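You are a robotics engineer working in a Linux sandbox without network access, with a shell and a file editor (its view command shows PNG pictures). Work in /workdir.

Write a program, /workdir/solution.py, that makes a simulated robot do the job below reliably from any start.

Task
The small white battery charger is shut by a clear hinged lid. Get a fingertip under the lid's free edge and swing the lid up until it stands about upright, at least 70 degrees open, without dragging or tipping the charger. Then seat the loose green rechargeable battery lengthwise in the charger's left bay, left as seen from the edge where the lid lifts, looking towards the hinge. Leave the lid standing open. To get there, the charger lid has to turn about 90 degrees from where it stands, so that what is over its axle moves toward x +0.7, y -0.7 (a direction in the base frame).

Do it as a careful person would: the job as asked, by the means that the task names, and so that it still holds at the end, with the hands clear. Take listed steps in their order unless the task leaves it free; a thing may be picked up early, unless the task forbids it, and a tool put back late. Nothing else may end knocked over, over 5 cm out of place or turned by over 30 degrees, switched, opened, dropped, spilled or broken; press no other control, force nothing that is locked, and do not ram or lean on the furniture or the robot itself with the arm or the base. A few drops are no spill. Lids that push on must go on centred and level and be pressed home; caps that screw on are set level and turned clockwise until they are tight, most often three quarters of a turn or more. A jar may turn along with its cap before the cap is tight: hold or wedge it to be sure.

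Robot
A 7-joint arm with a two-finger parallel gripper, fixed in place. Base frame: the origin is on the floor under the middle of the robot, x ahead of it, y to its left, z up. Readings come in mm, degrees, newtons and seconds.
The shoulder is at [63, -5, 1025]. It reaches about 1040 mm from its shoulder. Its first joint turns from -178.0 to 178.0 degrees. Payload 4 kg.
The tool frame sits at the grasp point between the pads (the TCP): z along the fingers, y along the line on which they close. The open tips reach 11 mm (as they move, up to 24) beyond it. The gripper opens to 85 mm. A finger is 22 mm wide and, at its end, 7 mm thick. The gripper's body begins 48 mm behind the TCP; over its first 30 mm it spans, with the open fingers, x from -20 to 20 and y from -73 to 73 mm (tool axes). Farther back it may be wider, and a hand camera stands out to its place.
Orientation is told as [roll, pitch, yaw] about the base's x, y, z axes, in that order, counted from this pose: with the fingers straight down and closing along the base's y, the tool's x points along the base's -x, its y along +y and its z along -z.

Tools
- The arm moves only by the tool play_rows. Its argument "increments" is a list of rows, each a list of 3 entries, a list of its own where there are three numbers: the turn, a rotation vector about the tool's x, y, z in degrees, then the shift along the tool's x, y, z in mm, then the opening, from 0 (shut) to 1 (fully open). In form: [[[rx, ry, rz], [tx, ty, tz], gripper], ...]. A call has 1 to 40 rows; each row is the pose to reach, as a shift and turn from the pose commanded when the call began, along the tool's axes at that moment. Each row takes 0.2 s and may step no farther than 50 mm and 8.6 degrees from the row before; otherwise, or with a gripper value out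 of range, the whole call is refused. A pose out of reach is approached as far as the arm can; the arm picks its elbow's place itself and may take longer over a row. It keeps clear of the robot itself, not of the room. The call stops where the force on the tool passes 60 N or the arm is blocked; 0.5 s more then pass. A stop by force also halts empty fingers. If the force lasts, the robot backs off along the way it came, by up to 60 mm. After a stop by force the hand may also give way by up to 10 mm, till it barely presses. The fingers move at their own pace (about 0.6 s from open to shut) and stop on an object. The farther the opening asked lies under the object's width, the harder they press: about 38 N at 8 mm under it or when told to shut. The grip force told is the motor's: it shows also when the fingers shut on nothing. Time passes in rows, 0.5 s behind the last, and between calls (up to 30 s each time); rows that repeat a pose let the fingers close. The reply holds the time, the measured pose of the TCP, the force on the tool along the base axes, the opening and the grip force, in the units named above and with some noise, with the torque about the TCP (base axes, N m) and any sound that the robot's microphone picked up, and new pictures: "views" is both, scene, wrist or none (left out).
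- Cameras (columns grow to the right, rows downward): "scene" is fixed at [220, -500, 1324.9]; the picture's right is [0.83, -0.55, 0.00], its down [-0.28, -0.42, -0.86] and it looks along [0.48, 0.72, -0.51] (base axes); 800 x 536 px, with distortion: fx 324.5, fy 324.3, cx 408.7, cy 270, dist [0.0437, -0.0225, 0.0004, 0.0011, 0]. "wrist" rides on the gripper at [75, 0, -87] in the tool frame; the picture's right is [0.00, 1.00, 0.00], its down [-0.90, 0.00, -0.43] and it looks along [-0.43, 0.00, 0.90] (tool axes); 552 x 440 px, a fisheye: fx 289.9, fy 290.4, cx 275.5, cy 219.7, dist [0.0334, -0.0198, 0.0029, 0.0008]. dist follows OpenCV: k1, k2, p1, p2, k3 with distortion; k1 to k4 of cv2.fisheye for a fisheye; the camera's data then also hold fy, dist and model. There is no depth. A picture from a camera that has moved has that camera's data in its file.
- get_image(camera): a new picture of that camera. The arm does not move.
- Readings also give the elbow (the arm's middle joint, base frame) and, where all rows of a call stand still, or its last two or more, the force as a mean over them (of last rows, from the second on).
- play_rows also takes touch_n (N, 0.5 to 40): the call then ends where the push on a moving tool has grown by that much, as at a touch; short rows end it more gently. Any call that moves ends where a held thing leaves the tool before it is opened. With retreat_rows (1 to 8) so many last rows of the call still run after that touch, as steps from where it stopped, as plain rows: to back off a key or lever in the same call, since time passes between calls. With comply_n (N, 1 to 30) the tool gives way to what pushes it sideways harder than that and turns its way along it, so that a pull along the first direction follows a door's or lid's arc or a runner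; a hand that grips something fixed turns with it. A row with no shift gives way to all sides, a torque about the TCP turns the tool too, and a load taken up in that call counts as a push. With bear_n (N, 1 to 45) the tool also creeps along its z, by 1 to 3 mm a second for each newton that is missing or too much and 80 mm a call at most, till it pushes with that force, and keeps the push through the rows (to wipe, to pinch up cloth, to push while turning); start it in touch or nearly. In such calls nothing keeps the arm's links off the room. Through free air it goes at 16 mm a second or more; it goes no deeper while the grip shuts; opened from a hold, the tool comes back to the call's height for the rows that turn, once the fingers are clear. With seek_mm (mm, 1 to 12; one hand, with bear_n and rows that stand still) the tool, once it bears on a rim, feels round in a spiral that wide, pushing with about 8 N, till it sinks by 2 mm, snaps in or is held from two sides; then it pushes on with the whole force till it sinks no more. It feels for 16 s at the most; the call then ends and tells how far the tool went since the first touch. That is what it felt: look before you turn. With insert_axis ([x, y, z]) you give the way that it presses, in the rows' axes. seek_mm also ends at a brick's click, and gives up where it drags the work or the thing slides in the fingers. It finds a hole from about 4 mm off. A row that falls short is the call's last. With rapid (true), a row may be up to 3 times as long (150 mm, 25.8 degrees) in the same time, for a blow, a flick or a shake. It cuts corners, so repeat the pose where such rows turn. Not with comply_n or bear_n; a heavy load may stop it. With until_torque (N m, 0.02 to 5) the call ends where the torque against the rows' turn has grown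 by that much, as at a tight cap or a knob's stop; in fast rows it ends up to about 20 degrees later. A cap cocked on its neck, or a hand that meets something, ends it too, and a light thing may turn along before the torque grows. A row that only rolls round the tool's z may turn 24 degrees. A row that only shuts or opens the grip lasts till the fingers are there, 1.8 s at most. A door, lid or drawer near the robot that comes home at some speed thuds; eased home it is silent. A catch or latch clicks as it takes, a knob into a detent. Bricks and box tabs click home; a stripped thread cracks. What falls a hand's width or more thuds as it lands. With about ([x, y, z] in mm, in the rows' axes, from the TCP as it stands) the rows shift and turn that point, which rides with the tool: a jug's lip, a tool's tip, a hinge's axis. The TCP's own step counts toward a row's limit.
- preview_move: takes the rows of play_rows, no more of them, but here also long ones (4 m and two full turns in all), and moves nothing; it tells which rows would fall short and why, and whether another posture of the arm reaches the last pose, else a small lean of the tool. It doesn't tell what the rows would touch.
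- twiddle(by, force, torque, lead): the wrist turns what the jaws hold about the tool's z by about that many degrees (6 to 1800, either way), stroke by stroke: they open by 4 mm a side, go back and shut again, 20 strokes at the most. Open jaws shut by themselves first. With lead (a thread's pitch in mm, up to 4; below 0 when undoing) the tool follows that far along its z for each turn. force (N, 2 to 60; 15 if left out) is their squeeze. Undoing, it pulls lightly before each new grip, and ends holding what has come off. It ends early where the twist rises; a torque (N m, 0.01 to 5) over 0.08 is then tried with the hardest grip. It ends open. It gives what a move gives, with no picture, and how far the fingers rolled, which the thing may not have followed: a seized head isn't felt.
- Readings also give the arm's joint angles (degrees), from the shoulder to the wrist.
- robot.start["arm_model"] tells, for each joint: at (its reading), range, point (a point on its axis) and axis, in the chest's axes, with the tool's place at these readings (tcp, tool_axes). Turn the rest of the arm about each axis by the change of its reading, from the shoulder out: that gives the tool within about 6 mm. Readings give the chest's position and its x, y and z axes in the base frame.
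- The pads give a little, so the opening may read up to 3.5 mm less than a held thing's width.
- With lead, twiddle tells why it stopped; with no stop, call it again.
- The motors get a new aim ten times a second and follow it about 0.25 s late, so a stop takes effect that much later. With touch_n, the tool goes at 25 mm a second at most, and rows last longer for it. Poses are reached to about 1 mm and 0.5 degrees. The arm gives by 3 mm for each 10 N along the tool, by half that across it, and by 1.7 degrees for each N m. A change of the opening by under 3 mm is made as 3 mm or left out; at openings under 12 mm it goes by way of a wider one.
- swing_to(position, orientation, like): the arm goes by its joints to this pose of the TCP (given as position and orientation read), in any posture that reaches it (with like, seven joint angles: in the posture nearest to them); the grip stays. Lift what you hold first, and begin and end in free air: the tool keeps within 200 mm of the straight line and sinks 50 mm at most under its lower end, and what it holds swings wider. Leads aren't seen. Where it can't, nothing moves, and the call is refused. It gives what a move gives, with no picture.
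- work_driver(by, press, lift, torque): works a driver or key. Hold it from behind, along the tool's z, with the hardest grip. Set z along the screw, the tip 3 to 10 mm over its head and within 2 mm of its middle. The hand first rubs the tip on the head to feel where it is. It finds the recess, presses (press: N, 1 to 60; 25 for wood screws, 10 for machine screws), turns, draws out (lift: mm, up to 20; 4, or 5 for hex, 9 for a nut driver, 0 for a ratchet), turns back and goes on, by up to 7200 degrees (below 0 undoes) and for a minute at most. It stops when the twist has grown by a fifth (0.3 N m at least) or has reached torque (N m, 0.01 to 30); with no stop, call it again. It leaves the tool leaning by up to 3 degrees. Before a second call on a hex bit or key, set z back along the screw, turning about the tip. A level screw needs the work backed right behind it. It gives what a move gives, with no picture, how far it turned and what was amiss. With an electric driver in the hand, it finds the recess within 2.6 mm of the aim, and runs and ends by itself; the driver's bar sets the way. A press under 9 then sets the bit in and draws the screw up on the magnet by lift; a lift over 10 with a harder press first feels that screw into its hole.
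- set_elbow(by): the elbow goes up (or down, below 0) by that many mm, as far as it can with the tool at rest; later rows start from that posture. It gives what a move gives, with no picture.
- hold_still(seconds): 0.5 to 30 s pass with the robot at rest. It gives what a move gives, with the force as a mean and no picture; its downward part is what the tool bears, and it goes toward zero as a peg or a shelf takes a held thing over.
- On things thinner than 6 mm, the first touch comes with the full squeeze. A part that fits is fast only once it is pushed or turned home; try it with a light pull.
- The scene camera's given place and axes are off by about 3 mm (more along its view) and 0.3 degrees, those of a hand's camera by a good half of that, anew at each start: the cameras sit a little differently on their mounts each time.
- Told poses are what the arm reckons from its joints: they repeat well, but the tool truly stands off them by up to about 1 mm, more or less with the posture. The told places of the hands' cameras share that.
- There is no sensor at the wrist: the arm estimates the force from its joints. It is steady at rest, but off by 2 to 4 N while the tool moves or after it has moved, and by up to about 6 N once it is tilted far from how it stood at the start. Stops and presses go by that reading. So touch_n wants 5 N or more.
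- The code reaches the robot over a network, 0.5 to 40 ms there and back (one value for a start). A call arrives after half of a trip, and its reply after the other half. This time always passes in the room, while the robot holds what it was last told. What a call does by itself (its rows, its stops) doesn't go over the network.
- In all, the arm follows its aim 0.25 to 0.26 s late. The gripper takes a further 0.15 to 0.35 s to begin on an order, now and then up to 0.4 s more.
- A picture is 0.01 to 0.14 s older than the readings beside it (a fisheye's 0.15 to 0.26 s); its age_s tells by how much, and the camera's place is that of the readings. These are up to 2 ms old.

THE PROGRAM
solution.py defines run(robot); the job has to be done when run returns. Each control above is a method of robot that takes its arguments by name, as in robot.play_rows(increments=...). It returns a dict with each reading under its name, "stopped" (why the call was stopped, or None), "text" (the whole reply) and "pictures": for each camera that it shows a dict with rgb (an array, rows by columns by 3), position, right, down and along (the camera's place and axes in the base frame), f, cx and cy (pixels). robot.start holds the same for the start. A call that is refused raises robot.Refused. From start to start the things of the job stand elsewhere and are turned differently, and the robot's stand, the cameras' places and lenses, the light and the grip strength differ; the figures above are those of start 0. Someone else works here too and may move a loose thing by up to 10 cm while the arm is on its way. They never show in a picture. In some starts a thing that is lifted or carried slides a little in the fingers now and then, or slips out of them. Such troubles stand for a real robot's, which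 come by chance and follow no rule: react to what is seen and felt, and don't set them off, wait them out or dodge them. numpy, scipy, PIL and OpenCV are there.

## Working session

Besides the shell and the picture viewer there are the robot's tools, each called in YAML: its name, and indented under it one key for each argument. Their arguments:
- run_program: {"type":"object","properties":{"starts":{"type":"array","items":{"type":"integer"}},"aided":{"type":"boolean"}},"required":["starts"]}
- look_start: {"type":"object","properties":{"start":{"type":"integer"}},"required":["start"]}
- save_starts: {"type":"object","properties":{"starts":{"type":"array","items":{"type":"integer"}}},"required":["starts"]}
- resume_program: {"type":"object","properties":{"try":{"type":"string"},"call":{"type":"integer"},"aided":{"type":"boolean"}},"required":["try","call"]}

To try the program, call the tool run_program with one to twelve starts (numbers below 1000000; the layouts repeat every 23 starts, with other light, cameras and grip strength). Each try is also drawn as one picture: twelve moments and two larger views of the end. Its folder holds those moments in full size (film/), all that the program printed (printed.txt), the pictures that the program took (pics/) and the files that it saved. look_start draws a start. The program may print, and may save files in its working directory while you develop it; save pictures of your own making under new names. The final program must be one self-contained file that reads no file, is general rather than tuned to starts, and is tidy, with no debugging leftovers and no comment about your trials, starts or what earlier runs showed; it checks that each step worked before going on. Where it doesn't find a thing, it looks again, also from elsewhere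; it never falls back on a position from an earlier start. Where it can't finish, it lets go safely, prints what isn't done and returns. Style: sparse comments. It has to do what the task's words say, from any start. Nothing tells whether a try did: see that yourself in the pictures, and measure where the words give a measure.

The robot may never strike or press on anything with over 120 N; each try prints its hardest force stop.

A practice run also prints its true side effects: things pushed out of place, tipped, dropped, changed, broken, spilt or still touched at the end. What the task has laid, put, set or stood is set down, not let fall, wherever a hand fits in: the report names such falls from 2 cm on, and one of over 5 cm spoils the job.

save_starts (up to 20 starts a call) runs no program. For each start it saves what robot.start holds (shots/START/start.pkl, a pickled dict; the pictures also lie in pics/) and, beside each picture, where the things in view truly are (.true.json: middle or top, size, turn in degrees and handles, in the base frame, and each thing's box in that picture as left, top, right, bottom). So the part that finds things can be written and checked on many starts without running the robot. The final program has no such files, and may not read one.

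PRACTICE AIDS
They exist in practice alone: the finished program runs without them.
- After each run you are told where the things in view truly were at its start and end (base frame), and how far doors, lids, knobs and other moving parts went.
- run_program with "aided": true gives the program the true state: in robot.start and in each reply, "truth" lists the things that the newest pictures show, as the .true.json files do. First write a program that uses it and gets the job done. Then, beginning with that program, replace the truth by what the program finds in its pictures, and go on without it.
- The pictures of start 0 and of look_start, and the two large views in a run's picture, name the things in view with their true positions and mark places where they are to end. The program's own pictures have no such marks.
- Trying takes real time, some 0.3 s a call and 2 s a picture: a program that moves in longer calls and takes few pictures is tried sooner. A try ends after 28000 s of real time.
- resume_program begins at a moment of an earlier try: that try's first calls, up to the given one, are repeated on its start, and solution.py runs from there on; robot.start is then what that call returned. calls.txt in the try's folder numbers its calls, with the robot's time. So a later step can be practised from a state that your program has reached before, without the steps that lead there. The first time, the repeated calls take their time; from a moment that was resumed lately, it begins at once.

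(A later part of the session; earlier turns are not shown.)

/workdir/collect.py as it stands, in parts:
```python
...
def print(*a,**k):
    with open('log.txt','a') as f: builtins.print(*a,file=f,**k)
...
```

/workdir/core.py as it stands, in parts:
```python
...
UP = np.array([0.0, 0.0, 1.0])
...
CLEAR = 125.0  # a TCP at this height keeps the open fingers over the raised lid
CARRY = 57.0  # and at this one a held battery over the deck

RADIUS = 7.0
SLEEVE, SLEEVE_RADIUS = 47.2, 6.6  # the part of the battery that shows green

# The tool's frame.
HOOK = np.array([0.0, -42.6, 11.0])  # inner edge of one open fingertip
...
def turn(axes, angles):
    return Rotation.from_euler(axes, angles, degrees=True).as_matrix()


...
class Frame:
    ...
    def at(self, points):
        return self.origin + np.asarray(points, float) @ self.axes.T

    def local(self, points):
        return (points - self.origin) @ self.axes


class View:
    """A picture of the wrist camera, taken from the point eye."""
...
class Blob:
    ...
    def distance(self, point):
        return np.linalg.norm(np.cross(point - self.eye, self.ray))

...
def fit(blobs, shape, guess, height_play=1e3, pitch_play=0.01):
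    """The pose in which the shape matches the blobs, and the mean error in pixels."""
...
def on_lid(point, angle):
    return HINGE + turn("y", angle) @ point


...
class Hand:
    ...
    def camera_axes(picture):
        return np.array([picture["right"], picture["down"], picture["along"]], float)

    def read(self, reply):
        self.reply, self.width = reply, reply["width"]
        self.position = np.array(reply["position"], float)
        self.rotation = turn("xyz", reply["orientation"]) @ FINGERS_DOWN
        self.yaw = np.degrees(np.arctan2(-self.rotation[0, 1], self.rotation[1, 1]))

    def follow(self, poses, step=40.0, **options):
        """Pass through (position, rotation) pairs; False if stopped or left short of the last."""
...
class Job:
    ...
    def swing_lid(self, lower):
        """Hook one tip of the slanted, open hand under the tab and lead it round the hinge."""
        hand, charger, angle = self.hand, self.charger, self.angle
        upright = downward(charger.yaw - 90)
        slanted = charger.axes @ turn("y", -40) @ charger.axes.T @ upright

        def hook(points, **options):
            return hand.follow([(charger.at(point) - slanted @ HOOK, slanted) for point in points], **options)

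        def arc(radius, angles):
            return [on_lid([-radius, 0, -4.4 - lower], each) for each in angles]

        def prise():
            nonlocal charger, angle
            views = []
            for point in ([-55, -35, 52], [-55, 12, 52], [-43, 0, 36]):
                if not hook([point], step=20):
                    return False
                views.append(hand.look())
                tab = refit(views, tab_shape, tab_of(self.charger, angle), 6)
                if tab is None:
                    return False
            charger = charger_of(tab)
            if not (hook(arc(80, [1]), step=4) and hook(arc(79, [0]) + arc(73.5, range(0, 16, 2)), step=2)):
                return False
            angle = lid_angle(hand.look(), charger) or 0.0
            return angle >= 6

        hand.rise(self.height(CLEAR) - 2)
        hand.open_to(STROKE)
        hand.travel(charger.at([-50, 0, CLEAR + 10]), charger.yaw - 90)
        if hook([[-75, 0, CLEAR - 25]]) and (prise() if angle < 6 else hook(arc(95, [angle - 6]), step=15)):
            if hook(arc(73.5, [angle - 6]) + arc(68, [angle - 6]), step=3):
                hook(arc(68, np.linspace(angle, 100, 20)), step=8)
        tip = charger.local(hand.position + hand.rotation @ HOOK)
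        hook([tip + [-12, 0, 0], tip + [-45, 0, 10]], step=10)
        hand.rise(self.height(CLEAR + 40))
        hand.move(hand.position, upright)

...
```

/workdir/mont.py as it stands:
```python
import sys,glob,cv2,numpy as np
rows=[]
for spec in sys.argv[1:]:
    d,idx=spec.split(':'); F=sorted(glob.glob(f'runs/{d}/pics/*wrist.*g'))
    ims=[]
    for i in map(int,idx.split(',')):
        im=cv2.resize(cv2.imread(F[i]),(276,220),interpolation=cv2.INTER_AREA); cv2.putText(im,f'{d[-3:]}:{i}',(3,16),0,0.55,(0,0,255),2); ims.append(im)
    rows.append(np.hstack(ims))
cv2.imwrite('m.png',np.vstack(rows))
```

```bash
cd /workdir && cp core.py core_v3.py && python - <<'E'
s=open('core.py').read()
def rep(a,b):
    global s
    assert s.count(a)==1,(s.count(a),a)
    s=s.replace(a,b)
rep('''turn("y", -40) @ charger.axes.T''','''turn("y", -45) @ charger.axes.T''')
rep('''        def arc(radius, angles):
            return [on_lid([-radius, 0, -4.4 - lower], each) for each in angles]
''','''        def lead(path, step):
            return hook([on_lid([-radius, 0, -4.1 - lower], each) for radius, each in path], step)
''')
rep('''        def hook(points, **options):
            return hand.follow([(charger.at(point) - slanted @ HOOK, slanted) for point in points], **options)
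''','''        def hook(points, step):
            return hand.follow([(charger.at(point) - slanted @ HOOK, slanted) for point in points], step)
''')
rep('''            if not (hook(arc(80, [1]), step=4) and hook(arc(79, [0]) + arc(73.5, range(0, 16, 2)), step=2)):
''','''            if not (lead([(80, 1)], step=4) and lead(FIRST_LIFT, step=7)):
''')
rep('''        if hook([[-75, 0, CLEAR - 25]]) and (prise() if angle < 6 else hook(arc(95, [angle - 6]), step=15)):
            if hook(arc(73.5, [angle - 6]) + arc(68, [angle - 6]), step=3):
                hook(arc(68, np.linspace(angle, 100, 20)), step=8)
''','''        if hook([[-75, 0, CLEAR - 25]], step=40) and (prise() if angle < 6 else lead([(95, angle - 6)], step=15)):
            if lead([(73, angle - 6), (68, angle - 6)], step=3):
                lead([(68, each) for each in np.linspace(angle, 100, 20)], step=8)
''')
rep('''CARRY = 57.0  # and at this one a held battery over the deck
''','''CARRY = 57.0  # and at this one a held battery over the deck

# The fingertip's way as (radius, angle) about the hinge: in under the tab, a pause, then up in one stroke.
FIRST_LIFT = [(79, 0), (76, 0), (74.5, 0), (73, 0), (73, 0), (73, 0), (73, 3), (73, 7.5), (73, 12)]
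''')
open('core.py','w').write(s)
E
cp core.py solution.py; awk 'length>120' solution.py; sed -n '/def swing_lid/,/def find_battery/p' solution.py
```

```text
    def swing_lid(self, lower):
        """Hook one tip of the slanted, open hand under the tab and lead it round the hinge."""
        hand, charger, angle = self.hand, self.charger, self.angle
        upright = downward(charger.yaw - 90)
        slanted = charger.axes @ turn("y", -45) @ charger.axes.T @ upright

        def hook(points, step):
            return hand.follow([(charger.at(point) - slanted @ HOOK, slanted) for point in points], step)

        def lead(path, step):
            return hook([on_lid([-radius, 0, -4.1 - lower], each) for radius, each in path], step)

        def prise():
            nonlocal charger, angle
            views = []
            for point in ([-55, -35, 52], [-55, 12, 52], [-43, 0, 36]):
                if not hook([point], step=20):
                    return False
                views.append(hand.look())
                tab = refit(views, tab_shape, tab_of(self.charger, angle), 6)
                if tab is None:
                    return False
            charger = charger_of(tab)
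            if not (lead([(80, 1)], step=4) and lead(FIRST_LIFT, step=7)):
                return False
            angle = lid_angle(hand.look(), charger) or 0.0
            return angle >= 6

        hand.rise(self.height(CLEAR) - 2)
        hand.open_to(STROKE)
        hand.travel(charger.at([-50, 0, CLEAR + 10]), charger.yaw - 90)
        if hook([[-75, 0, CLEAR - 25]], step=40) and (prise() if angle < 6 else lead([(95, angle - 6)], step=15)):
            if lead([(73, angle - 6), (68, angle - 6)], step=3):
                lead([(68, each) for each in np.linspace(angle, 100, 20)], step=8)
        tip = charger.local(hand.position + hand.rotation @ HOOK)
        hook([tip + [-12, 0, 0], tip + [-45, 0, 10]], step=10)
        hand.rise(self.height(CLEAR + 40))
        hand.move(hand.position, upright)

    def find_battery(self):
```

run_program:
  starts: [312,313,314,315,316,317,318,319,320,321,322]

```text
start 312: the program ran to its end; ended at 204 s after 105 calls; force stops 0; side effects: none; picture: runs/021_start312/film.png
truly, at the start (base frame, mm): charger lid middle [650.0, -91.0, 772.0], turned to -0.0 degrees (shut 0.0, open 105.0); rechargeable battery middle [558.0, 159.0, 747.0], turned -104.0 degrees; first charger bay top [663.0, -79.0, 754.0], turned -135.0 degrees; long socket rail switch middle [570.0, -203.0, 784.0], turned to 12.0 degrees (shut -12.0, open 12.0); charger plug middle [624.0, -256.0, 791.0], turned -135.0 degrees; charger cord middle [658.0, -210.0, 793.0]; battery charger middle [647.0, -88.0, 754.0], turned -135.0 degrees; fan plug middle [689.0, -321.0, 791.0], turned -135.0 degrees; fan cord middle [738.0, -321.0, 811.0]; soldering iron middle [806.0, -155.0, 776.0], turned -45.0 degrees
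truly, at the end (base frame, mm): charger lid middle [680.0, -121.0, 808.0], turned to 96.8 degrees (shut 0.0, open 105.0); rechargeable battery middle [663.0, -80.0, 761.0], turned -45.0 degrees; first charger bay top [664.0, -79.0, 754.0], turned -135.0 degrees; battery charger middle [647.0, -88.0, 754.0], turned -135.0 degrees; charger cord middle [658.0, -210.0, 793.0]; soldering iron middle [806.0, -155.0, 776.0], turned -45.0 degrees; long socket rail switch middle [570.0, -203.0, 784.0], turned to 12.0 degrees (shut -12.0, open 12.0); charger plug middle [624.0, -256.0, 791.0], turned -135.0 degrees; iron cord middle [819.0, -76.0, 748.0]; alkaline battery middle [779.0, 65.0, 751.0], turned -45.0 degrees; iron rest middle [807.0, -156.0, 761.0], turned -135.0 degrees; alkaline battery middle [802.0, 79.0, 751.0], turned -45.0 degrees; fan rotor middle [796.0, -275.0, 820.0], turned to -0.0 degrees (shut 0.0, open 360.0); fan switch middle [763.0, -248.0, 755.0], turned to -12.0 degrees (shut -12.0, open 12.0); fume fan middle [796.0, -278.0, 805.0], turned -170.0 degrees; blue battery tray middle [817.0, 103.0, 751.0], turned -135.0 degrees
truly, parts that move: charger lid turns from 0 (shut) to 105 (open) degrees: -0 at the start, -0 to 96.8 on the way, 96.8 at the end; long socket rail switch turns from -12 (shut) to 12 (open) degrees: 12 at the start, 12 to 12 on the way, 12 at the end; fan rotor turns from 0 (shut) to 360 (open) degrees: -0 at the start, -0 to -0 on the way, -0 at the end; fan switch turns from -12 (shut) to 12 (open) degrees: -12 at the start, -12 to -12 on the way, -12 at the end; sprung charger contact slides from 0 (shut) to 3 (open) mm: -0 at the start, -0 to 1.2 on the way, -0 at the end; test wheel turns from 0 (shut) to 360 (open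) degrees: -0 at the start, -0 to -0 on the way, -0 at the end
The battery slipped out of the fingers.
Done: the battery is seated and the lid stands 97 degrees open.

start 313: the program ran to its end; ended at 159 s after 79 calls; force stops 0; side effects: none; picture: runs/021_start313/film.png
truly, at the start (base frame, mm): charger lid middle [685.0, -56.0, 772.0], turned to -0.0 degrees (shut 0.0, open 105.0); rechargeable battery middle [612.0, 230.0, 747.0], turned -111.0 degrees; first charger bay top [699.0, -44.0, 754.0], turned -135.0 degrees; long socket rail switch middle [606.0, -167.0, 784.0], turned to 12.0 degrees (shut -12.0, open 12.0); charger plug middle [659.0, -220.0, 791.0], turned -135.0 degrees; charger cord middle [694.0, -174.0, 793.0]; fan plug middle [724.0, -286.0, 791.0], turned -135.0 degrees; battery charger middle [682.0, -53.0, 754.0], turned -135.0 degrees; fan cord middle [774.0, -286.0, 811.0]
truly, at the end (base frame, mm): charger lid middle [716.0, -86.0, 808.0], turned to 97.6 degrees (shut 0.0, open 105.0); rechargeable battery middle [699.0, -45.0, 761.0], turned -45.0 degrees; first charger bay top [700.0, -44.0, 754.0], turned -135.0 degrees; battery charger middle [683.0, -54.0, 754.0], turned -135.0 degrees; charger cord middle [694.0, -175.0, 793.0]; soldering iron middle [841.0, -120.0, 776.0], turned -45.0 degrees; long socket rail switch middle [606.0, -167.0, 784.0], turned to 12.0 degrees (shut -12.0, open 12.0); charger plug middle [659.0, -220.0, 791.0], turned -135.0 degrees; iron cord middle [854.0, -41.0, 748.0]; alkaline battery middle [814.0, 100.0, 751.0], turned -45.0 degrees; iron rest middle [843.0, -121.0, 761.0], turned -135.0 degrees; alkaline battery middle [837.0, 115.0, 751.0], turned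 -45.0 degrees; fan rotor middle [831.0, -239.0, 820.0], turned to -0.0 degrees (shut 0.0, open 360.0); fan switch middle [798.0, -213.0, 755.0], turned to -12.0 degrees (shut -12.0, open 12.0); fume fan middle [832.0, -243.0, 805.0], turned -170.0 degrees; blue battery tray middle [852.0, 138.0, 751.0], turned -135.0 degrees
truly, parts that move: charger lid turns from 0 (shut) to 105 (open) degrees: -0 at the start, -0 to 97.6 on the way, 97.6 at the end; long socket rail switch turns from -12 (shut) to 12 (open) degrees: 12 at the start, 12 to 12 on the way, 12 at the end; fan rotor turns from 0 (shut) to 360 (open) degrees: -0 at the start, -0 to -0 on the way, -0 at the end; fan switch turns from -12 (shut) to 12 (open) degrees: -12 at the start, -12 to -12 on the way, -12 at the end; sprung charger contact slides from 0 (shut) to 3 (open) mm: -0 at the start, -0 to 0.1 on the way, -0 at the end; test wheel turns from 0 (shut) to 360 (open) degrees: -0 at the start, -0 to -0 on the way, -0 at the end; tester plunger slides from 0 (shut) to 8 (open) mm: -0 at the start, -0 to -0 on the way, -0 at the end
Done: the battery is seated and the lid stands 98 degrees open.

start 314: the program ran to its end; ended at 205 s after 106 calls; force stops 0; side effects: none; picture: runs/021_start314/film.png
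truly, at the start (base frame, mm): charger lid middle [685.0, -127.0, 772.0], turned to -0.0 degrees (shut 0.0, open 105.0); rechargeable battery middle [689.0, 126.0, 747.0], turned 80.0 degrees; first charger bay top [699.0, -114.0, 754.0], turned -135.0 degrees; long socket rail switch middle [606.0, -238.0, 784.0], turned to 12.0 degrees (shut -12.0, open 12.0); charger plug middle [659.0, -291.0, 791.0], turned -135.0 degrees; charger cord middle [694.0, -245.0, 793.0]; battery charger middle [682.0, -124.0, 754.0], turned -135.0 degrees; fan plug middle [724.0, -356.0, 791.0], turned -135.0 degrees; fan cord middle [774.0, -357.0, 811.0]; fan rotor middle [831.0, -310.0, 820.0], turned to -0.0 degrees (shut 0.0, open 360.0); fan switch middle [798.0, -283.0, 755.0], turned to -12.0 degrees (shut -12.0, open 12.0); soldering iron middle [841.0, -190.0, 776.0], turned -45.0 degrees; fume fan middle [832.0, -314.0, 805.0], turned -170.0 degrees; station plug middle [789.0, -421.0, 791.0], turned -135.0 degrees; iron rest middle [843.0, -192.0, 761.0], turned -135.0 degrees
truly, at the end (base frame, mm): charger lid middle [715.0, -156.0, 808.0], turned to 96.5 degrees (shut 0.0, open 105.0); rechargeable battery middle [699.0, -115.0, 761.0], turned -45.0 degrees; first charger bay top [699.0, -115.0, 754.0], turned -135.0 degrees; battery charger middle [683.0, -124.0, 754.0], turned -135.0 degrees; charger cord middle [694.0, -245.0, 793.0]; soldering iron middle [841.0, -190.0, 776.0], turned -45.0 degrees; long socket rail switch middle [606.0, -238.0, 784.0], turned to 12.0 degrees (shut -12.0, open 12.0); charger plug middle [659.0, -291.0, 791.0], turned -135.0 degrees; iron cord middle [854.0, -112.0, 748.0]; alkaline battery middle [814.0, 29.0, 751.0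], turned -45.0 degrees; iron rest middle [843.0, -192.0, 761.0], turned -135.0 degrees; alkaline battery middle [837.0, 44.0, 751.0], turned -45.0 degrees; fan rotor middle [831.0, -310.0, 820.0], turned to -0.0 degrees (shut 0.0, open 360.0); fan switch middle [798.0, -283.0, 755.0], turned to -12.0 degrees (shut -12.0, open 12.0); fume fan middle [832.0, -314.0, 805.0], turned -170.0 degrees; blue battery tray middle [852.0, 67.0, 751.0], turned -135.0 degrees
truly, parts that move: charger lid turns from 0 (shut) to 105 (open) degrees: -0 at the start, -0 to 96.5 on the way, 96.5 at the end; long socket rail switch turns from -12 (shut) to 12 (open) degrees: 12 at the start, 12 to 12 on the way, 12 at the end; fan rotor turns from 0 (shut) to 360 (open) degrees: -0 at the start, -0 to -0 on the way, -0 at the end; fan switch turns from -12 (shut) to 12 (open) degrees: -12 at the start, -12 to -12 on the way, -12 at the end; test wheel turns from 0 (shut) to 360 (open) degrees: -0 at the start, -0 to -0 on the way, -0 at the end; sprung charger contact slides from 0 (shut) to 3 (open) mm: -0 at the start, -0 to 1.2 on the way, -0 at the end; tester plunger slides from 0 (shut) to 8 (open) mm: -0 at the start, -0 to -0 on the way, -0 at the end
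The battery slipped out of the fingers.
Done: the battery is seated and the lid stands 96 degrees open.

start 315: the program ran to its end; ended at 144 s after 79 calls; force stops 0; side effects: none; picture: runs/021_start315/film.png
truly, at the start (base frame, mm): charger lid middle [685.0, -56.0, 772.0], turned to -0.0 degrees (shut 0.0, open 105.0); rechargeable battery middle [616.0, 114.0, 747.0], turned -118.0 degrees; first charger bay top [699.0, -44.0, 754.0], turned -135.0 degrees
truly, at the end (base frame, mm): charger lid middle [715.0, -85.0, 808.0], turned to 96.4 degrees (shut 0.0, open 105.0); rechargeable battery middle [698.0, -45.0, 761.0], turned -45.0 degrees; first charger bay top [699.0, -44.0, 754.0], turned -135.0 degrees; battery charger middle [683.0, -53.0, 754.0], turned -135.0 degrees; charger cord middle [694.0, -174.0, 793.0]; soldering iron middle [841.0, -120.0, 776.0], turned -45.0 degrees; long socket rail switch middle [606.0, -167.0, 784.0], turned to 12.0 degrees (shut -12.0, open 12.0); charger plug middle [659.0, -220.0, 791.0], turned -135.0 degrees; iron cord middle [854.0, -41.0, 748.0]; alkaline battery middle [814.0, 100.0, 751.0], turned -45.0 degrees; iron rest middle [843.0, -121.0, 761.0], turned -135.0 degrees; alkaline battery middle [837.0, 115.0, 751.0], turned -45.0 degrees; fan rotor middle [831.0, -239.0, 820.0], turned to -0.0 degrees (shut 0.0, open 360.0); fan switch middle [798.0, -213.0, 755.0], turned to -12.0 degrees (shut -12.0, open 12.0); fume fan middle [832.0, -243.0, 805.0], turned -170.0 degrees; blue battery tray middle [852.0, 138.0, 751.0], turned -135.0 degrees
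truly, parts that move: charger lid turns from 0 (shut) to 105 (open) degrees: -0 at the start, -0 to 96.4 on the way, 96.4 at the end; long socket rail switch turns from -12 (shut) to 12 (open) degrees: 12 at the start, 12 to 12 on the way, 12 at the end; fan rotor turns from 0 (shut) to 360 (open) degrees: -0 at the start, -0 to -0 on the way, -0 at the end; fan switch turns from -12 (shut) to 12 (open) degrees: -12 at the start, -12 to -12 on the way, -12 at the end; sprung charger contact slides from 0 (shut) to 3 (open) mm: -0 at the start, -0 to 1.2 on the way, -0 at the end; test wheel turns from 0 (shut) to 360 (open) degrees: -0 at the start, -0 to -0 on the way, -0 at the end
Done: the battery is seated and the lid stands 96 degrees open.

start 316: the program ran to its end; ended at 161 s after 79 calls; force stops 0; side effects: none; picture: runs/021_start316/film.png
truly, at the start (base frame, mm): charger lid middle [650.0, -91.0, 772.0], turned to -0.0 degrees (shut 0.0, open 105.0); rechargeable battery middle [536.0, 154.0, 747.0], turned -161.0 degrees; first charger bay top [663.0, -79.0, 754.0], turned -135.0 degrees; long socket rail switch middle [570.0, -203.0, 784.0], turned to 12.0 degrees (shut -12.0, open 12.0); charger plug middle [624.0, -256.0, 791.0], turned -135.0 degrees; charger cord middle [658.0, -210.0, 793.0]; battery charger middle [647.0, -88.0, 754.0], turned -135.0 degrees; fan plug middle [689.0, -321.0, 791.0], turned -135.0 degrees; fan cord middle [738.0, -321.0, 811.0]; fan rotor middle [796.0, -275.0, 820.0], turned to -0.0 degrees (shut 0.0, open 360.0); soldering iron middle [806.0, -155.0, 776.0], turned -45.0 degrees
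truly, at the end (base frame, mm): charger lid middle [679.0, -121.0, 808.0], turned to 96.8 degrees (shut 0.0, open 105.0); rechargeable battery middle [664.0, -79.0, 761.0], turned -45.0 degrees; first charger bay top [664.0, -79.0, 754.0], turned -135.0 degrees; battery charger middle [647.0, -88.0, 754.0], turned -135.0 degrees; charger cord middle [658.0, -210.0, 793.0]; soldering iron middle [806.0, -155.0, 776.0], turned -45.0 degrees; long socket rail switch middle [570.0, -203.0, 784.0], turned to 12.0 degrees (shut -12.0, open 12.0); charger plug middle [624.0, -256.0, 791.0], turned -135.0 degrees; iron cord middle [819.0, -76.0, 748.0]; alkaline battery middle [779.0, 65.0, 751.0], turned -45.0 degrees; iron rest middle [807.0, -156.0, 761.0], turned -135.0 degrees; alkaline battery middle [802.0, 79.0, 751.0], turned -45.0 degrees; fan rotor middle [796.0, -275.0, 820.0], turned to -0.0 degrees (shut 0.0, open 360.0); fan switch middle [763.0, -248.0, 755.0], turned to -12.0 degrees (shut -12.0, open 12.0); blue battery tray middle [817.0, 103.0, 751.0], turned -135.0 degrees; fume fan middle [796.0, -278.0, 805.0], turned -170.0 degrees
truly, parts that move: charger lid turns from 0 (shut) to 105 (open) degrees: -0 at the start, -0 to 96.8 on the way, 96.8 at the end; long socket rail switch turns from -12 (shut) to 12 (open) degrees: 12 at the start, 12 to 12 on the way, 12 at the end; fan rotor turns from 0 (shut) to 360 (open) degrees: -0 at the start, -0 to -0 on the way, -0 at the end; fan switch turns from -12 (shut) to 12 (open) degrees: -12 at the start, -12 to -12 on the way, -12 at the end; sprung charger contact slides from 0 (shut) to 3 (open) mm: -0 at the start, -0 to 0.1 on the way, -0 at the end; test wheel turns from 0 (shut) to 360 (open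) degrees: -0 at the start, -0 to -0 on the way, -0 at the end
Done: the battery is seated and the lid stands 97 degrees open.

start 317: the program ran to its end; ended at 173 s after 81 calls; force stops 0; side effects: none; picture: runs/021_start317/film.png
truly, at the start (base frame, mm): charger lid middle [650.0, -162.0, 772.0], turned to -0.0 degrees (shut 0.0, open 105.0); rechargeable battery middle [532.0, 29.0, 747.0], turned 35.0 degrees; first charger bay top [663.0, -150.0, 754.0], turned -135.0 degrees; battery charger middle [647.0, -159.0, 754.0], turned -135.0 degrees; long socket rail switch middle [570.0, -273.0, 784.0], turned to 12.0 degrees (shut -12.0, open 12.0); charger cord middle [658.0, -280.0, 793.0]; charger plug middle [624.0, -327.0, 791.0], turned -135.0 degrees; alkaline battery middle [779.0, -6.0, 751.0], turned -45.0 degrees; soldering iron middle [806.0, -226.0, 776.0], turned -45.0 degrees; alkaline battery middle [802.0, 9.0, 751.0], turned -45.0 degrees; iron cord middle [819.0, -147.0, 748.0]; blue battery tray middle [817.0, 32.0, 751.0], turned -135.0 degrees; iron rest middle [807.0, -227.0, 761.0], turned -135.0 degrees; fan plug middle [689.0, -392.0, 791.0], turned -135.0 degrees; fan switch middle [763.0, -319.0, 755.0], turned to -12.0 degrees (shut -12.0, open 12.0); fan rotor middle [796.0, -345.0, 820.0], turned to -0.0 degrees (shut 0.0, open 360.0)
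truly, at the end (base frame, mm): charger lid middle [680.0, -192.0, 808.0], turned to 95.8 degrees (shut 0.0, open 105.0); rechargeable battery middle [665.0, -151.0, 761.0], turned -46.0 degrees; first charger bay top [665.0, -151.0, 754.0], turned -136.0 degrees; battery charger middle [648.0, -160.0, 754.0], turned -136.0 degrees; charger cord middle [659.0, -281.0, 793.0]; soldering iron middle [806.0, -226.0, 776.0], turned -45.0 degrees; long socket rail switch middle [570.0, -273.0, 784.0], turned to 12.0 degrees (shut -12.0, open 12.0); charger plug middle [624.0, -327.0, 791.0], turned -135.0 degrees; iron cord middle [819.0, -147.0, 748.0]; alkaline battery middle [779.0, -6.0, 751.0], turned -45.0 degrees; iron rest middle [807.0, -227.0, 761.0], turned -135.0 degrees; alkaline battery middle [802.0, 9.0, 751.0], turned -45.0 degrees; fan rotor middle [796.0, -345.0, 820.0], turned to -0.0 degrees (shut 0.0, open 360.0); fan switch middle [763.0, -319.0, 755.0], turned to -12.0 degrees (shut -12.0, open 12.0); fume fan middle [796.0, -349.0, 805.0], turned -170.0 degrees; blue battery tray middle [817.0, 32.0, 751.0], turned -135.0 degrees
truly, parts that move: charger lid turns from 0 (shut) to 105 (open) degrees: -0 at the start, -0 to 95.9 on the way, 95.8 at the end; long socket rail switch turns from -12 (shut) to 12 (open) degrees: 12 at the start, 12 to 12 on the way, 12 at the end; fan switch turns from -12 (shut) to 12 (open) degrees: -12 at the start, -12 to -12 on the way, -12 at the end; fan rotor turns from 0 (shut) to 360 (open) degrees: -0 at the start, -0 to -0 on the way, -0 at the end; test wheel turns from 0 (shut) to 360 (open) degrees: -0 at the start, -0 to -0 on the way, -0 at the end; sprung charger contact slides from 0 (shut) to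 3 (open) mm: -0 at the start, -0 to 1.2 on the way, -0 at the end
Done: the battery is seated and the lid stands 96 degrees open.

start 318: the program ran to its end; ended at 249 s after 131 calls; force stops 0; side effects: none; picture: runs/021_start318/film.png
truly, at the start (base frame, mm): charger lid middle [721.0, -91.0, 772.0], turned to -0.0 degrees (shut 0.0, open 105.0); rechargeable battery middle [761.0, 51.0, 747.0], turned -174.0 degrees; first charger bay top [734.0, -79.0, 754.0], turned -135.0 degrees; long socket rail switch middle [641.0, -203.0, 784.0], turned to 12.0 degrees (shut -12.0, open 12.0); charger plug middle [694.0, -256.0, 791.0], turned -135.0 degrees; charger cord middle [729.0, -210.0, 793.0]; fan plug middle [759.0, -321.0, 791.0], turned -135.0 degrees; fan cord middle [809.0, -321.0, 811.0]; battery charger middle [718.0, -88.0, 754.0], turned -135.0 degrees; station plug middle [825.0, -386.0, 791.0], turned -135.0 degrees; fan rotor middle [867.0, -275.0, 820.0], turned to -0.0 degrees (shut 0.0, open 360.0)
truly, at the end (base frame, mm): charger lid middle [750.0, -121.0, 808.0], turned to 96.7 degrees (shut 0.0, open 105.0); rechargeable battery middle [735.0, -79.0, 761.0], turned -45.0 degrees; first charger bay top [735.0, -79.0, 754.0], turned -135.0 degrees; battery charger middle [718.0, -88.0, 754.0], turned -135.0 degrees; charger cord middle [729.0, -210.0, 793.0]; soldering iron middle [877.0, -155.0, 776.0], turned -45.0 degrees; long socket rail switch middle [641.0, -203.0, 784.0], turned to 12.0 degrees (shut -12.0, open 12.0); charger plug middle [694.0, -256.0, 791.0], turned -135.0 degrees; iron cord middle [890.0, -76.0, 748.0]; alkaline battery middle [849.0, 65.0, 751.0], turned -45.0 degrees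; iron rest middle [878.0, -156.0, 761.0], turned -135.0 degrees; alkaline battery middle [873.0, 79.0, 751.0], turned -45.0 degrees; fan rotor middle [867.0, -275.0, 820.0], turned to -0.0 degrees (shut 0.0, open 360.0); fan switch middle [833.0, -248.0, 755.0], turned to -12.0 degrees (shut -12.0, open 12.0); fume fan middle [867.0, -278.0, 805.0], turned -170.0 degrees; blue battery tray middle [887.0, 103.0, 751.0], turned -135.0 degrees
truly, parts that move: charger lid turns from 0 (shut) to 105 (open) degrees: -0 at the start, -0 to 96.7 on the way, 96.7 at the end; long socket rail switch turns from -12 (shut) to 12 (open) degrees: 12 at the start, 12 to 12 on the way, 12 at the end; fan rotor turns from 0 (shut) to 360 (open) degrees: -0 at the start, -0 to -0 on the way, -0 at the end; fan switch turns from -12 (shut) to 12 (open) degrees: -12 at the start, -12 to -12 on the way, -12 at the end; sprung charger contact slides from 0 (shut) to 3 (open) mm: -0 at the start, -0 to 0.4 on the way, -0 at the end; test wheel turns from 0 (shut) to 360 (open) degrees: -0 at the start, -0 to -0 on the way, -0 at the end
Done: the battery is seated and the lid stands 97 degrees open.

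start 319: the program ran to its end; ended at 155 s after 78 calls; force stops 0; side effects: none; picture: runs/021_start319/film.png
truly, at the start (base frame, mm): charger lid middle [721.0, -91.0, 772.0], turned to -0.0 degrees (shut 0.0, open 105.0); rechargeable battery middle [578.0, 195.0, 747.0], turned 90.0 degrees; first charger bay top [734.0, -79.0, 754.0], turned -135.0 degrees; long socket rail switch middle [641.0, -203.0, 784.0], turned to 12.0 degrees (shut -12.0, open 12.0); charger plug middle [694.0, -256.0, 791.0], turned -135.0 degrees; charger cord middle [729.0, -210.0, 793.0]; battery charger middle [718.0, -88.0, 754.0], turned -135.0 degrees; fan plug middle [759.0, -321.0, 791.0], turned -135.0 degrees; fan cord middle [809.0, -321.0, 811.0]; soldering iron middle [877.0, -155.0, 776.0], turned -45.0 degrees; fan rotor middle [867.0, -275.0, 820.0], turned to -0.0 degrees (shut 0.0, open 360.0); fan switch middle [833.0, -248.0, 755.0], turned to -12.0 degrees (shut -12.0, open 12.0); fume fan middle [867.0, -278.0, 805.0], turned -170.0 degrees; iron rest middle [878.0, -156.0, 761.0], turned -135.0 degrees
truly, at the end (base frame, mm): charger lid middle [751.0, -122.0, 808.0], turned to 96.8 degrees (shut 0.0, open 105.0); rechargeable battery middle [735.0, -80.0, 761.0], turned -45.0 degrees; first charger bay top [735.0, -80.0, 754.0], turned -135.0 degrees; battery charger middle [718.0, -89.0, 754.0], turned -135.0 degrees; charger cord middle [729.0, -210.0, 793.0]; soldering iron middle [877.0, -155.0, 776.0], turned -45.0 degrees; long socket rail switch middle [641.0, -203.0, 784.0], turned to 12.0 degrees (shut -12.0, open 12.0); charger plug middle [694.0, -256.0, 791.0], turned -135.0 degrees; iron cord middle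 [890.0, -76.0, 748.0]; alkaline battery middle [849.0, 65.0, 751.0], turned -45.0 degrees; iron rest middle [878.0, -156.0, 761.0], turned -135.0 degrees; alkaline battery middle [873.0, 79.0, 751.0], turned -45.0 degrees; fan rotor middle [867.0, -275.0, 820.0], turned to -0.0 degrees (shut 0.0, open 360.0); fan switch middle [833.0, -248.0, 755.0], turned to -12.0 degrees (shut -12.0, open 12.0); fume fan middle [867.0, -278.0, 805.0], turned -170.0 degrees; blue battery tray middle [887.0, 103.0, 751.0], turned -135.0 degrees
truly, parts that move: charger lid turns from 0 (shut) to 105 (open) degrees: -0 at the start, -0 to 96.8 on the way, 96.8 at the end; long socket rail switch turns from -12 (shut) to 12 (open) degrees: 12 at the start, 12 to 12 on the way, 12 at the end; fan rotor turns from 0 (shut) to 360 (open) degrees: -0 at the start, -0 to -0 on the way, -0 at the end; fan switch turns from -12 (shut) to 12 (open) degrees: -12 at the start, -12 to -12 on the way, -12 at the end; sprung charger contact slides from 0 (shut) to 3 (open) mm: -0 at the start, -0 to 1.2 on the way, -0 at the end
Done: the battery is seated and the lid stands 96 degrees open.

start 320: the program ran to its end; ended at 155 s after 88 calls; force stops 0; side effects: none; picture: runs/021_start320/film.png
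truly, at the start (base frame, mm): charger lid middle [685.0, -127.0, 772.0], turned to -0.0 degrees (shut 0.0, open 105.0); rechargeable battery middle [651.0, -18.0, 747.0], turned 156.0 degrees; first charger bay top [699.0, -114.0, 754.0], turned -135.0 degrees
truly, at the end (base frame, mm): charger lid middle [714.0, -156.0, 808.0], turned to 95.7 degrees (shut 0.0, open 105.0); rechargeable battery middle [698.0, -115.0, 761.0], turned -45.0 degrees; first charger bay top [699.0, -114.0, 754.0], turned -135.0 degrees; battery charger middle [683.0, -124.0, 754.0], turned -135.0 degrees; charger cord middle [694.0, -245.0, 793.0]; soldering iron middle [841.0, -190.0, 776.0], turned -45.0 degrees; long socket rail switch middle [606.0, -238.0, 784.0], turned to 12.0 degrees (shut -12.0, open 12.0); charger plug middle [659.0, -291.0, 791.0], turned -135.0 degrees; iron cord middle [854.0, -112.0, 748.0]; alkaline battery middle [814.0, 29.0, 751.0], turned -45.0 degrees; iron rest middle [843.0, -192.0, 761.0], turned -135.0 degrees; alkaline battery middle [837.0, 44.0, 751.0], turned -45.0 degrees; fan rotor middle [831.0, -310.0, 820.0], turned to -0.0 degrees (shut 0.0, open 360.0); fan switch middle [798.0, -283.0, 755.0], turned to -12.0 degrees (shut -12.0, open 12.0); fume fan middle [832.0, -314.0, 805.0], turned -170.0 degrees; blue battery tray middle [852.0, 67.0, 751.0], turned -135.0 degrees
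truly, parts that move: charger lid turns from 0 (shut) to 105 (open) degrees: -0 at the start, -0 to 95.7 on the way, 95.7 at the end; long socket rail switch turns from -12 (shut) to 12 (open) degrees: 12 at the start, 12 to 12 on the way, 12 at the end; fan switch turns from -12 (shut) to 12 (open) degrees: -12 at the start, -12 to -12 on the way, -12 at the end; fan rotor turns from 0 (shut) to 360 (open) degrees: -0 at the start, -0 to -0 on the way, -0 at the end; test wheel turns from 0 (shut) to 360 (open) degrees: -0 at the start, -0 to -0 on the way, -0 at the end; sprung charger contact slides from 0 (shut) to 3 (open) mm: -0 at the start, -0 to 1.2 on the way, -0 at the end
The battery was not picked up; looking for it again.
Done: the battery is seated and the lid stands 96 degrees open.

start 321: the program ran to its end; ended at 286 s after 150 calls; force stops 0; side effects: charger was pushed out of place; picture: runs/021_start321/film.png
truly, at the start (base frame, mm): charger lid middle [615.0, -127.0, 772.0], turned to -0.0 degrees (shut 0.0, open 105.0); rechargeable battery middle [457.0, 110.0, 747.0], turned -151.0 degrees; first charger bay top [628.0, -114.0, 754.0], turned -135.0 degrees; long socket rail switch middle [535.0, -238.0, 784.0], turned to 12.0 degrees (shut -12.0, open 12.0); charger plug middle [588.0, -291.0, 791.0], turned -135.0 degrees; charger cord middle [623.0, -245.0, 793.0]; battery charger middle [612.0, -124.0, 754.0], turned -135.0 degrees; fan plug middle [653.0, -356.0, 791.0], turned -135.0 degrees; fan cord middle [703.0, -357.0, 811.0]; soldering iron middle [771.0, -191.0, 776.0], turned -45.0 degrees; fan rotor middle [760.0, -310.0, 820.0], turned to -0.0 degrees (shut 0.0, open 360.0); fan switch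 middle [727.0, -283.0, 755.0], turned to -12.0 degrees (shut -12.0, open 12.0); fume fan middle [761.0, -314.0, 805.0], turned -170.0 degrees
truly, at the end (base frame, mm): charger lid middle [673.0, -199.0, 808.0], turned to 96.1 degrees (shut 0.0, open 105.0); rechargeable battery middle [666.0, -155.0, 761.0], turned -55.0 degrees; first charger bay top [665.0, -155.0, 754.0], turned -145.0 degrees; battery charger middle [648.0, -162.0, 754.0], turned -145.0 degrees; soldering iron middle [779.0, -196.0, 776.0], turned -43.0 degrees; charger cord middle [633.0, -267.0, 794.0]; charger plug middle [588.0, -291.0, 791.0], turned -135.0 degrees; iron cord middle [784.0, -115.0, 748.0]; long socket rail switch middle [535.0, -238.0, 784.0], turned to 12.0 degrees (shut -12.0, open 12.0); fan rotor middle [760.0, -310.0, 820.0], turned to -0.0 degrees (shut 0.0, open 360.0); iron rest middle [782.0, -198.0, 761.0], turned -132.0 degrees; fan switch middle [727.0, -283.0, 755.0], turned to -12.0 degrees (shut -12.0, open 12.0); fume fan middle [761.0, -314.0, 805.0], turned -170.0 degrees; alkaline battery middle [743.0, 29.0, 751.0], turned -45.0 degrees; fan cord middle [703.0, -357.0, 811.0]; fan plug middle [653.0, -356.0, 791.0], turned -135.0 degrees
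truly, parts that move: charger lid turns from 0 (shut) to 105 (open) degrees: -0 at the start, -0 to 96.4 on the way, 96.1 at the end; long socket rail switch turns from -12 (shut) to 12 (open) degrees: 12 at the start, 12 to 12 on the way, 12 at the end; fan rotor turns from 0 (shut) to 360 (open) degrees: -0 at the start, -0 to -0 on the way, -0 at the end; fan switch turns from -12 (shut) to 12 (open) degrees: -12 at the start, -12 to -12 on the way, -12 at the end; test wheel turns from 0 (shut) to 360 (open) degrees: -0 at the start, -0 to -0 on the way, -0 at the end; sprung charger contact slides from 0 (shut) to 3 (open) mm: -0 at the start, -0 to 1.2 on the way, -0 at the end; temperature dial turns from 0 (shut) to 270 (open) degrees: 0 at the start, 0 to 0 on the way, 0 at the end
The battery was not picked up; looking for it again.
Done: the battery is seated and the lid stands 97 degrees open.

start 322: the program ran to its end; ended at 174 s after 82 calls; force stops 0; side effects: none; picture: runs/021_start322/film.png
truly, at the start (base frame, mm): charger lid middle [685.0, -127.0, 772.0], turned to -0.0 degrees (shut 0.0, open 105.0); rechargeable battery middle [701.0, 65.0, 747.0], turned 30.0 degrees; first charger bay top [699.0, -114.0, 754.0], turned -135.0 degrees; long socket rail switch middle [606.0, -238.0, 784.0], turned to 12.0 degrees (shut -12.0, open 12.0); battery charger middle [682.0, -124.0, 754.0], turned -135.0 degrees; charger plug middle [659.0, -291.0, 791.0], turned -135.0 degrees; charger cord middle [694.0, -245.0, 793.0]
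truly, at the end (base frame, mm): charger lid middle [715.0, -156.0, 808.0], turned to 96.7 degrees (shut 0.0, open 105.0); rechargeable battery middle [699.0, -114.0, 761.0], turned -45.0 degrees; first charger bay top [699.0, -114.0, 754.0], turned -135.0 degrees; battery charger middle [683.0, -124.0, 754.0], turned -135.0 degrees; charger cord middle [694.0, -245.0, 793.0]; soldering iron middle [841.0, -190.0, 776.0], turned -45.0 degrees; long socket rail switch middle [606.0, -238.0, 784.0], turned to 12.0 degrees (shut -12.0, open 12.0); charger plug middle [659.0, -291.0, 791.0], turned -135.0 degrees; iron cord middle [854.0, -112.0, 748.0]; alkaline battery middle [814.0, 29.0, 751.0], turned -45.0 degrees; iron rest middle [843.0, -192.0, 761.0], turned -135.0 degrees; alkaline battery middle [837.0, 44.0, 751.0], turned -45.0 degrees; fan rotor middle [831.0, -310.0, 820.0], turned to -0.0 degrees (shut 0.0, open 360.0); fan switch middle [798.0, -283.0, 755.0], turned to -12.0 degrees (shut -12.0, open 12.0); fume fan middle [832.0, -314.0, 805.0], turned -170.0 degrees; blue battery tray middle [852.0, 67.0, 751.0], turned -135.0 degrees
truly, parts that move: charger lid turns from 0 (shut) to 105 (open) degrees: -0 at the start, -0 to 96.7 on the way, 96.7 at the end; long socket rail switch turns from -12 (shut) to 12 (open) degrees: 12 at the start, 12 to 12 on the way, 12 at the end; fan switch turns from -12 (shut) to 12 (open) degrees: -12 at the start, -12 to -12 on the way, -12 at the end; fan rotor turns from 0 (shut) to 360 (open) degrees: -0 at the start, -0 to -0 on the way, -0 at the end; test wheel turns from 0 (shut) to 360 (open) degrees: -0 at the start, -0 to -0 on the way, -0 at the end; sprung charger contact slides from 0 (shut) to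 3 (open) mm: -0 at the start, -0 to 0.2 on the way, -0 at the end; tester plunger slides from 0 (shut) to 8 (open) mm: -0 at the start, -0 to -0 on the way, -0 at the end
Done: the battery is seated and the lid stands 96 degrees open.
```

```bash
cd /workdir && ls runs/021_start321/pics/*wrist.png | sed 's/.*pics.//;s/_wrist.png//' | cat -n | awk '{printf "%d=%s ",$1-1,$2}'; python mont.py 021_start321:11,12,13,14,15,16 021_start321:17,18,19,20,21,22 021_start321:23,24,25,26,27,28 021_start321:29,30,31,32,33,34; python - <<'E'
import json,glob,numpy as np
for i,f in enumerate(sorted(glob.glob('/workdir/runs/021_start321/pics/*wrist.json'))):
    j=json.load(open(f))
    if 9<=i<=34: print(i,np.round(j['position']),np.round(j['right'],2),end=' | ')
E
```

```text
0=000 1=004 2=006 3=009 4=011 5=016 6=019 7=021 8=025 9=035 10=038 11=041 12=044 13=046 14=049 15=051 16=054 17=060 18=067 19=069 20=077 21=083 22=085 23=091 24=094 25=104 26=107 27=110 28=112 29=115 30=117 31=119 32=121 33=124 34=126 35=128 36=130 37=133 38=135 39=140 40=144 41=149 42=155 43=157 44=166 45=168 46=178 47=180 9 [527. -82. 951.] [0.71 0.71 0.  ] | 10 [570. -40. 952.] [ 0.71  0.71 -0.  ] | 11 [ 539.   23. 1086.] [0.71 0.71 0.  ] | 12 [ 596.   81. 1086.] [0.71 0.71 0.  ] | 13 [ 418.  194. 1085.] [ 0.71  0.71 -0.  ] | 14 [ 475.  251. 1086.] [ 0.71  0.71 -0.  ] | 15 [383. 141. 952.] [ 0.71  0.71 -0.  ] | 16 [425. 183. 952.] [ 0.71  0.71 -0.  ] | 17 [391.  75. 888.] [-0.46  0.89  0.  ] | 18 [384. 142. 952.] [ 0.71  0.71 -0.  ] | 19 [426. 183. 952.] [ 0.71  0.71 -0.  ] | 20 [363. -13. 889.] [-0.52  0.86 -0.  ] | 21 [494.  63. 889.] [ 0.51 -0.86  0.  ] | 22 [493.  62. 873.] [ 0.5  -0.86 -0.  ] | 23 [508.   4. 885.] [0.71 0.7  0.  ] | 24 [577. -66. 883.] [ 0.71  0.7  -0.  ] | 25 [528. -83. 952.] [ 0.71  0.7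  -0.  ] | 26 [570. -41. 952.] [ 0.7   0.71 -0.  ] | 27 [ 539.   24. 1087.] [0.71 0.71 0.  ] | 28 [ 595.   81. 1086.] [0.71 0.71 0.  ] | 29 [ 419.  193. 1086.] [0.71 0.71 0.  ] | 30 [ 475.  251. 1086.] [ 0.71  0.71 -0.  ] | 31 [ 560. -146. 1086.] [ 0.71  0.71 -0.  ] | 32 [ 615.  -89. 1086.] [0.71 0.71 0.  ] | 33 [ 571. -104.  953.] [ 0.83  0.56 -0.  ] | 34 [621. -70. 953.] [ 0.83  0.56 -0.  ] | 
```

View /workdir/m.png

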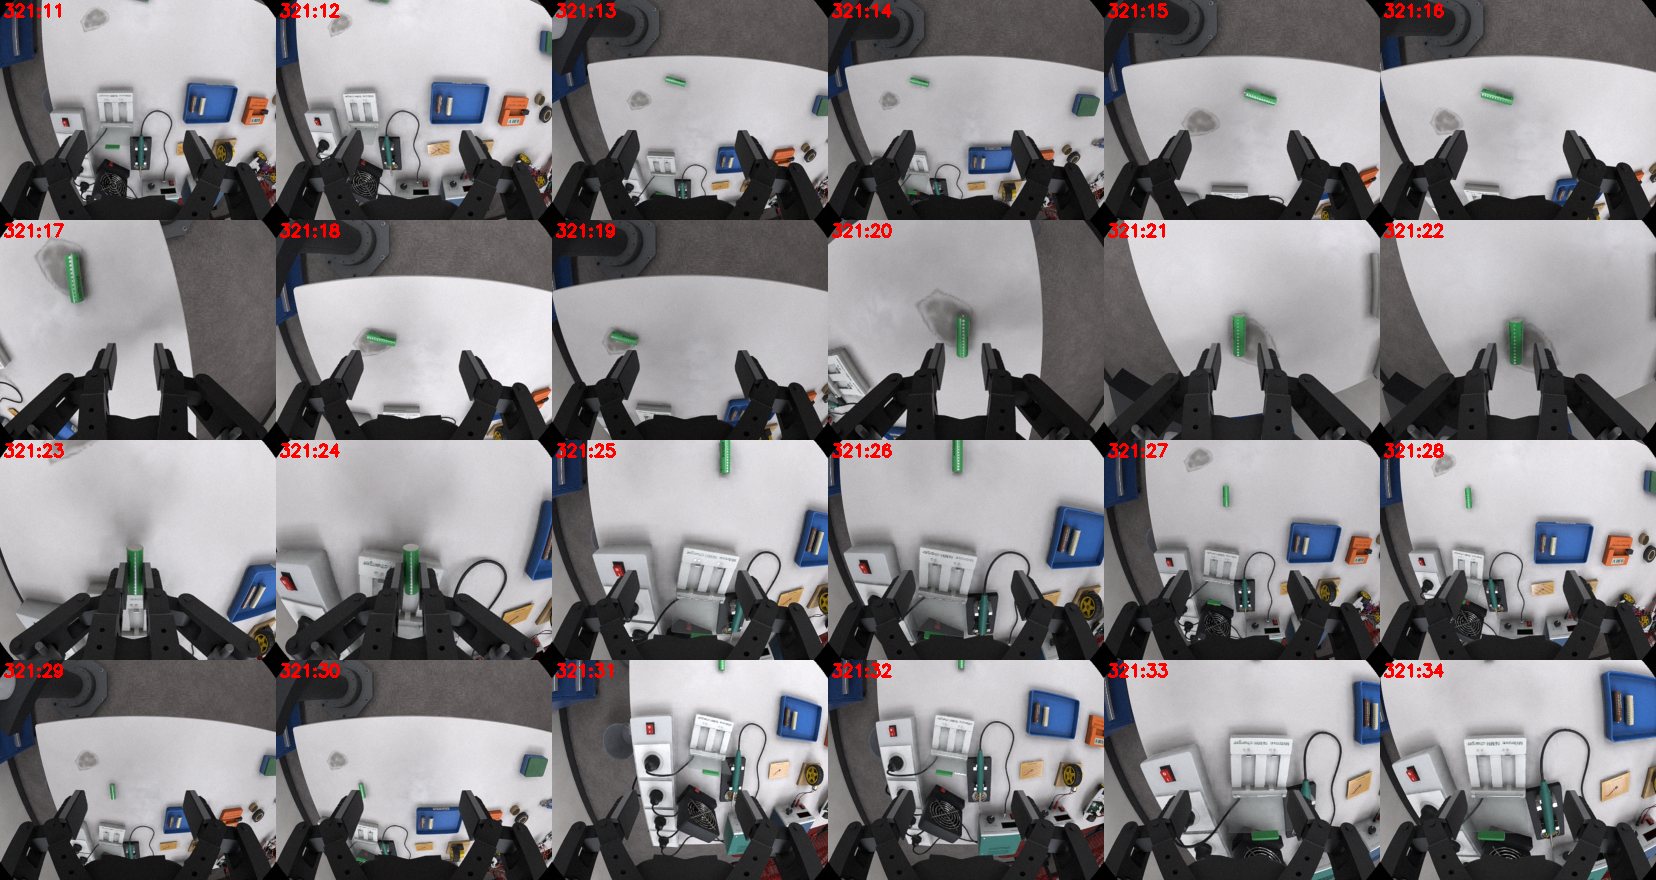

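```bash
cd /workdir && python - <<'E'
import cv2,numpy as np,glob,json
from core import *
np.set_printoptions(suppress=True,precision=1)
def load(d,i):
    f=sorted(glob.glob(f'runs/{d}/pics/*wrist.png'))[i]; j=json.load(open(f[:-3]+'json')); j['rgb']=cv2.imread(f)[:,:,::-1].copy(); return j
ims=[]
for d,i in (('021_start321',22),('021_start321',23),('021_start321',24),('021_start321',42),('021_start321',43),('021_start319',19)):
    j=load(d,i); ims.append(cv2.resize(j['rgb'][150:440,130:420,::-1],(520,520),interpolation=cv2.INTER_CUBIC))
    ax=Hand.camera_axes(j); v=View(j,ax,np.array(j['position']))
    y=ax[0]; z=-0.43*ax[1]+0.903*ax[2]; x=np.cross(y,z); tcp=np.array(j['position'])-75*x+87*z
    yaw=np.degrees(np.arctan2(-y[0],y[1])); g=Frame(tcp-19.3*UP,yaw)
    b=min(v.blobs,key=lambda b:b.distance(g.origin))
    out=[]
    for kw in (dict(height_play=.3,pitch_play=1.5),dict(height_play=3,pitch_play=10),dict(height_play=30,pitch_play=100)):
        f,e=fit([b],battery_shape,g,**kw); out.append(f'{g.local(f.origin)} p{f.pitch:.1f} e{e:.2f}')
    print(d,i,tcp,round(yaw,1),out)
cv2.imwrite('m.png',np.vstack([np.hstack(ims[:3]),np.hstack(ims[3:])]))
E
sed -n 84,106p runs/021_start321/calls.txt | tr '\n' ';'; ls runs/021_start321 runs/021_start321/film
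```

```text
021_start321 22 [428.2  24.9 786.3] -149.8 ['[-11.6  -2.1  -0.8] p16.6 e1.03', '[ -1.9  -2.3 -18. ] p2.2 e0.16', '[ -1.4  -2.4 -18.8] p1.4 e0.15']
021_start321 23 [561.7 -49.3 798.3] -45.3 ['[-2.9 -2.2 -0.1] p4.7 e0.54', '[-1.6 -2.3 -2.2] p2.6 e0.50', '[-1.2 -2.3 -2.7] p2.1 e0.49']
021_start321 24 [ 629.8 -119.1  796. ] -45.2 ['[-3.3 -2.4 -0.1] p5.5 e0.36', '[-2.6 -2.5 -1.1] p4.6 e0.31', '[-2.5 -2.5 -1.3] p4.4 e0.30']
021_start321 42 [612.1 -74.7 799.6] -56.8 ['[-1.2 -2.5 -0. ] p2.3 e0.40', '[-0.9 -2.6 -0.6] p1.9 e0.38', '[-0.8 -2.6 -0.8] p1.7 e0.38']
021_start321 43 [ 665.5 -154.6  799.8] -56.8 ['[-1.4 -2.4 -0. ] p2.1 e0.27', '[-1.4 -2.4 -0.1] p2.1 e0.27', '[-1.4 -2.4 -0.1] p2.1 e0.27']
021_start319 19 [736.1 -78.7 797.1] -44.5 ['[0.5 0.3 0.1] p0.4 e0.55', '[-1.3  0.3  2.8] p3.2 e0.47', '[-1.7  0.3  3.4] p3.9 e0.48']
84 174.5 s play_rows;85 176.2 s play_rows;86 177.9 s play_rows;87 178.8 s play_rows;88 180.3 s play_rows;89 181.2 s play_rows;90 183.6 s play_rows;91 184.5 s play_rows;92 186.2 s play_rows;93 187.2 s play_rows;94 190.5 s play_rows;95 191.4 s play_rows;96 192.9 s play_rows;97 193.8 s play_rows;98 195.8 s play_rows;99 196.7 s play_rows;100 198.2 s play_rows;101 199.2 s play_rows;102 200.8 s play_rows;103 201.7 s play_rows;104 203.2 s play_rows;105 204.1 s play_rows;106 206.3 s play_rows;runs/021_start321:
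calls.txt
film
film.png
pics
printed.txt
solution.py

runs/021_start321/film:
00_0s.png
01_29s.png
02_45s.png
03_64s.png
04_81s.png
05_110s.png
06_131s.png
07_154s.png
08_184s.png
09_215s.png
10_254s.png
11_286s.png
```

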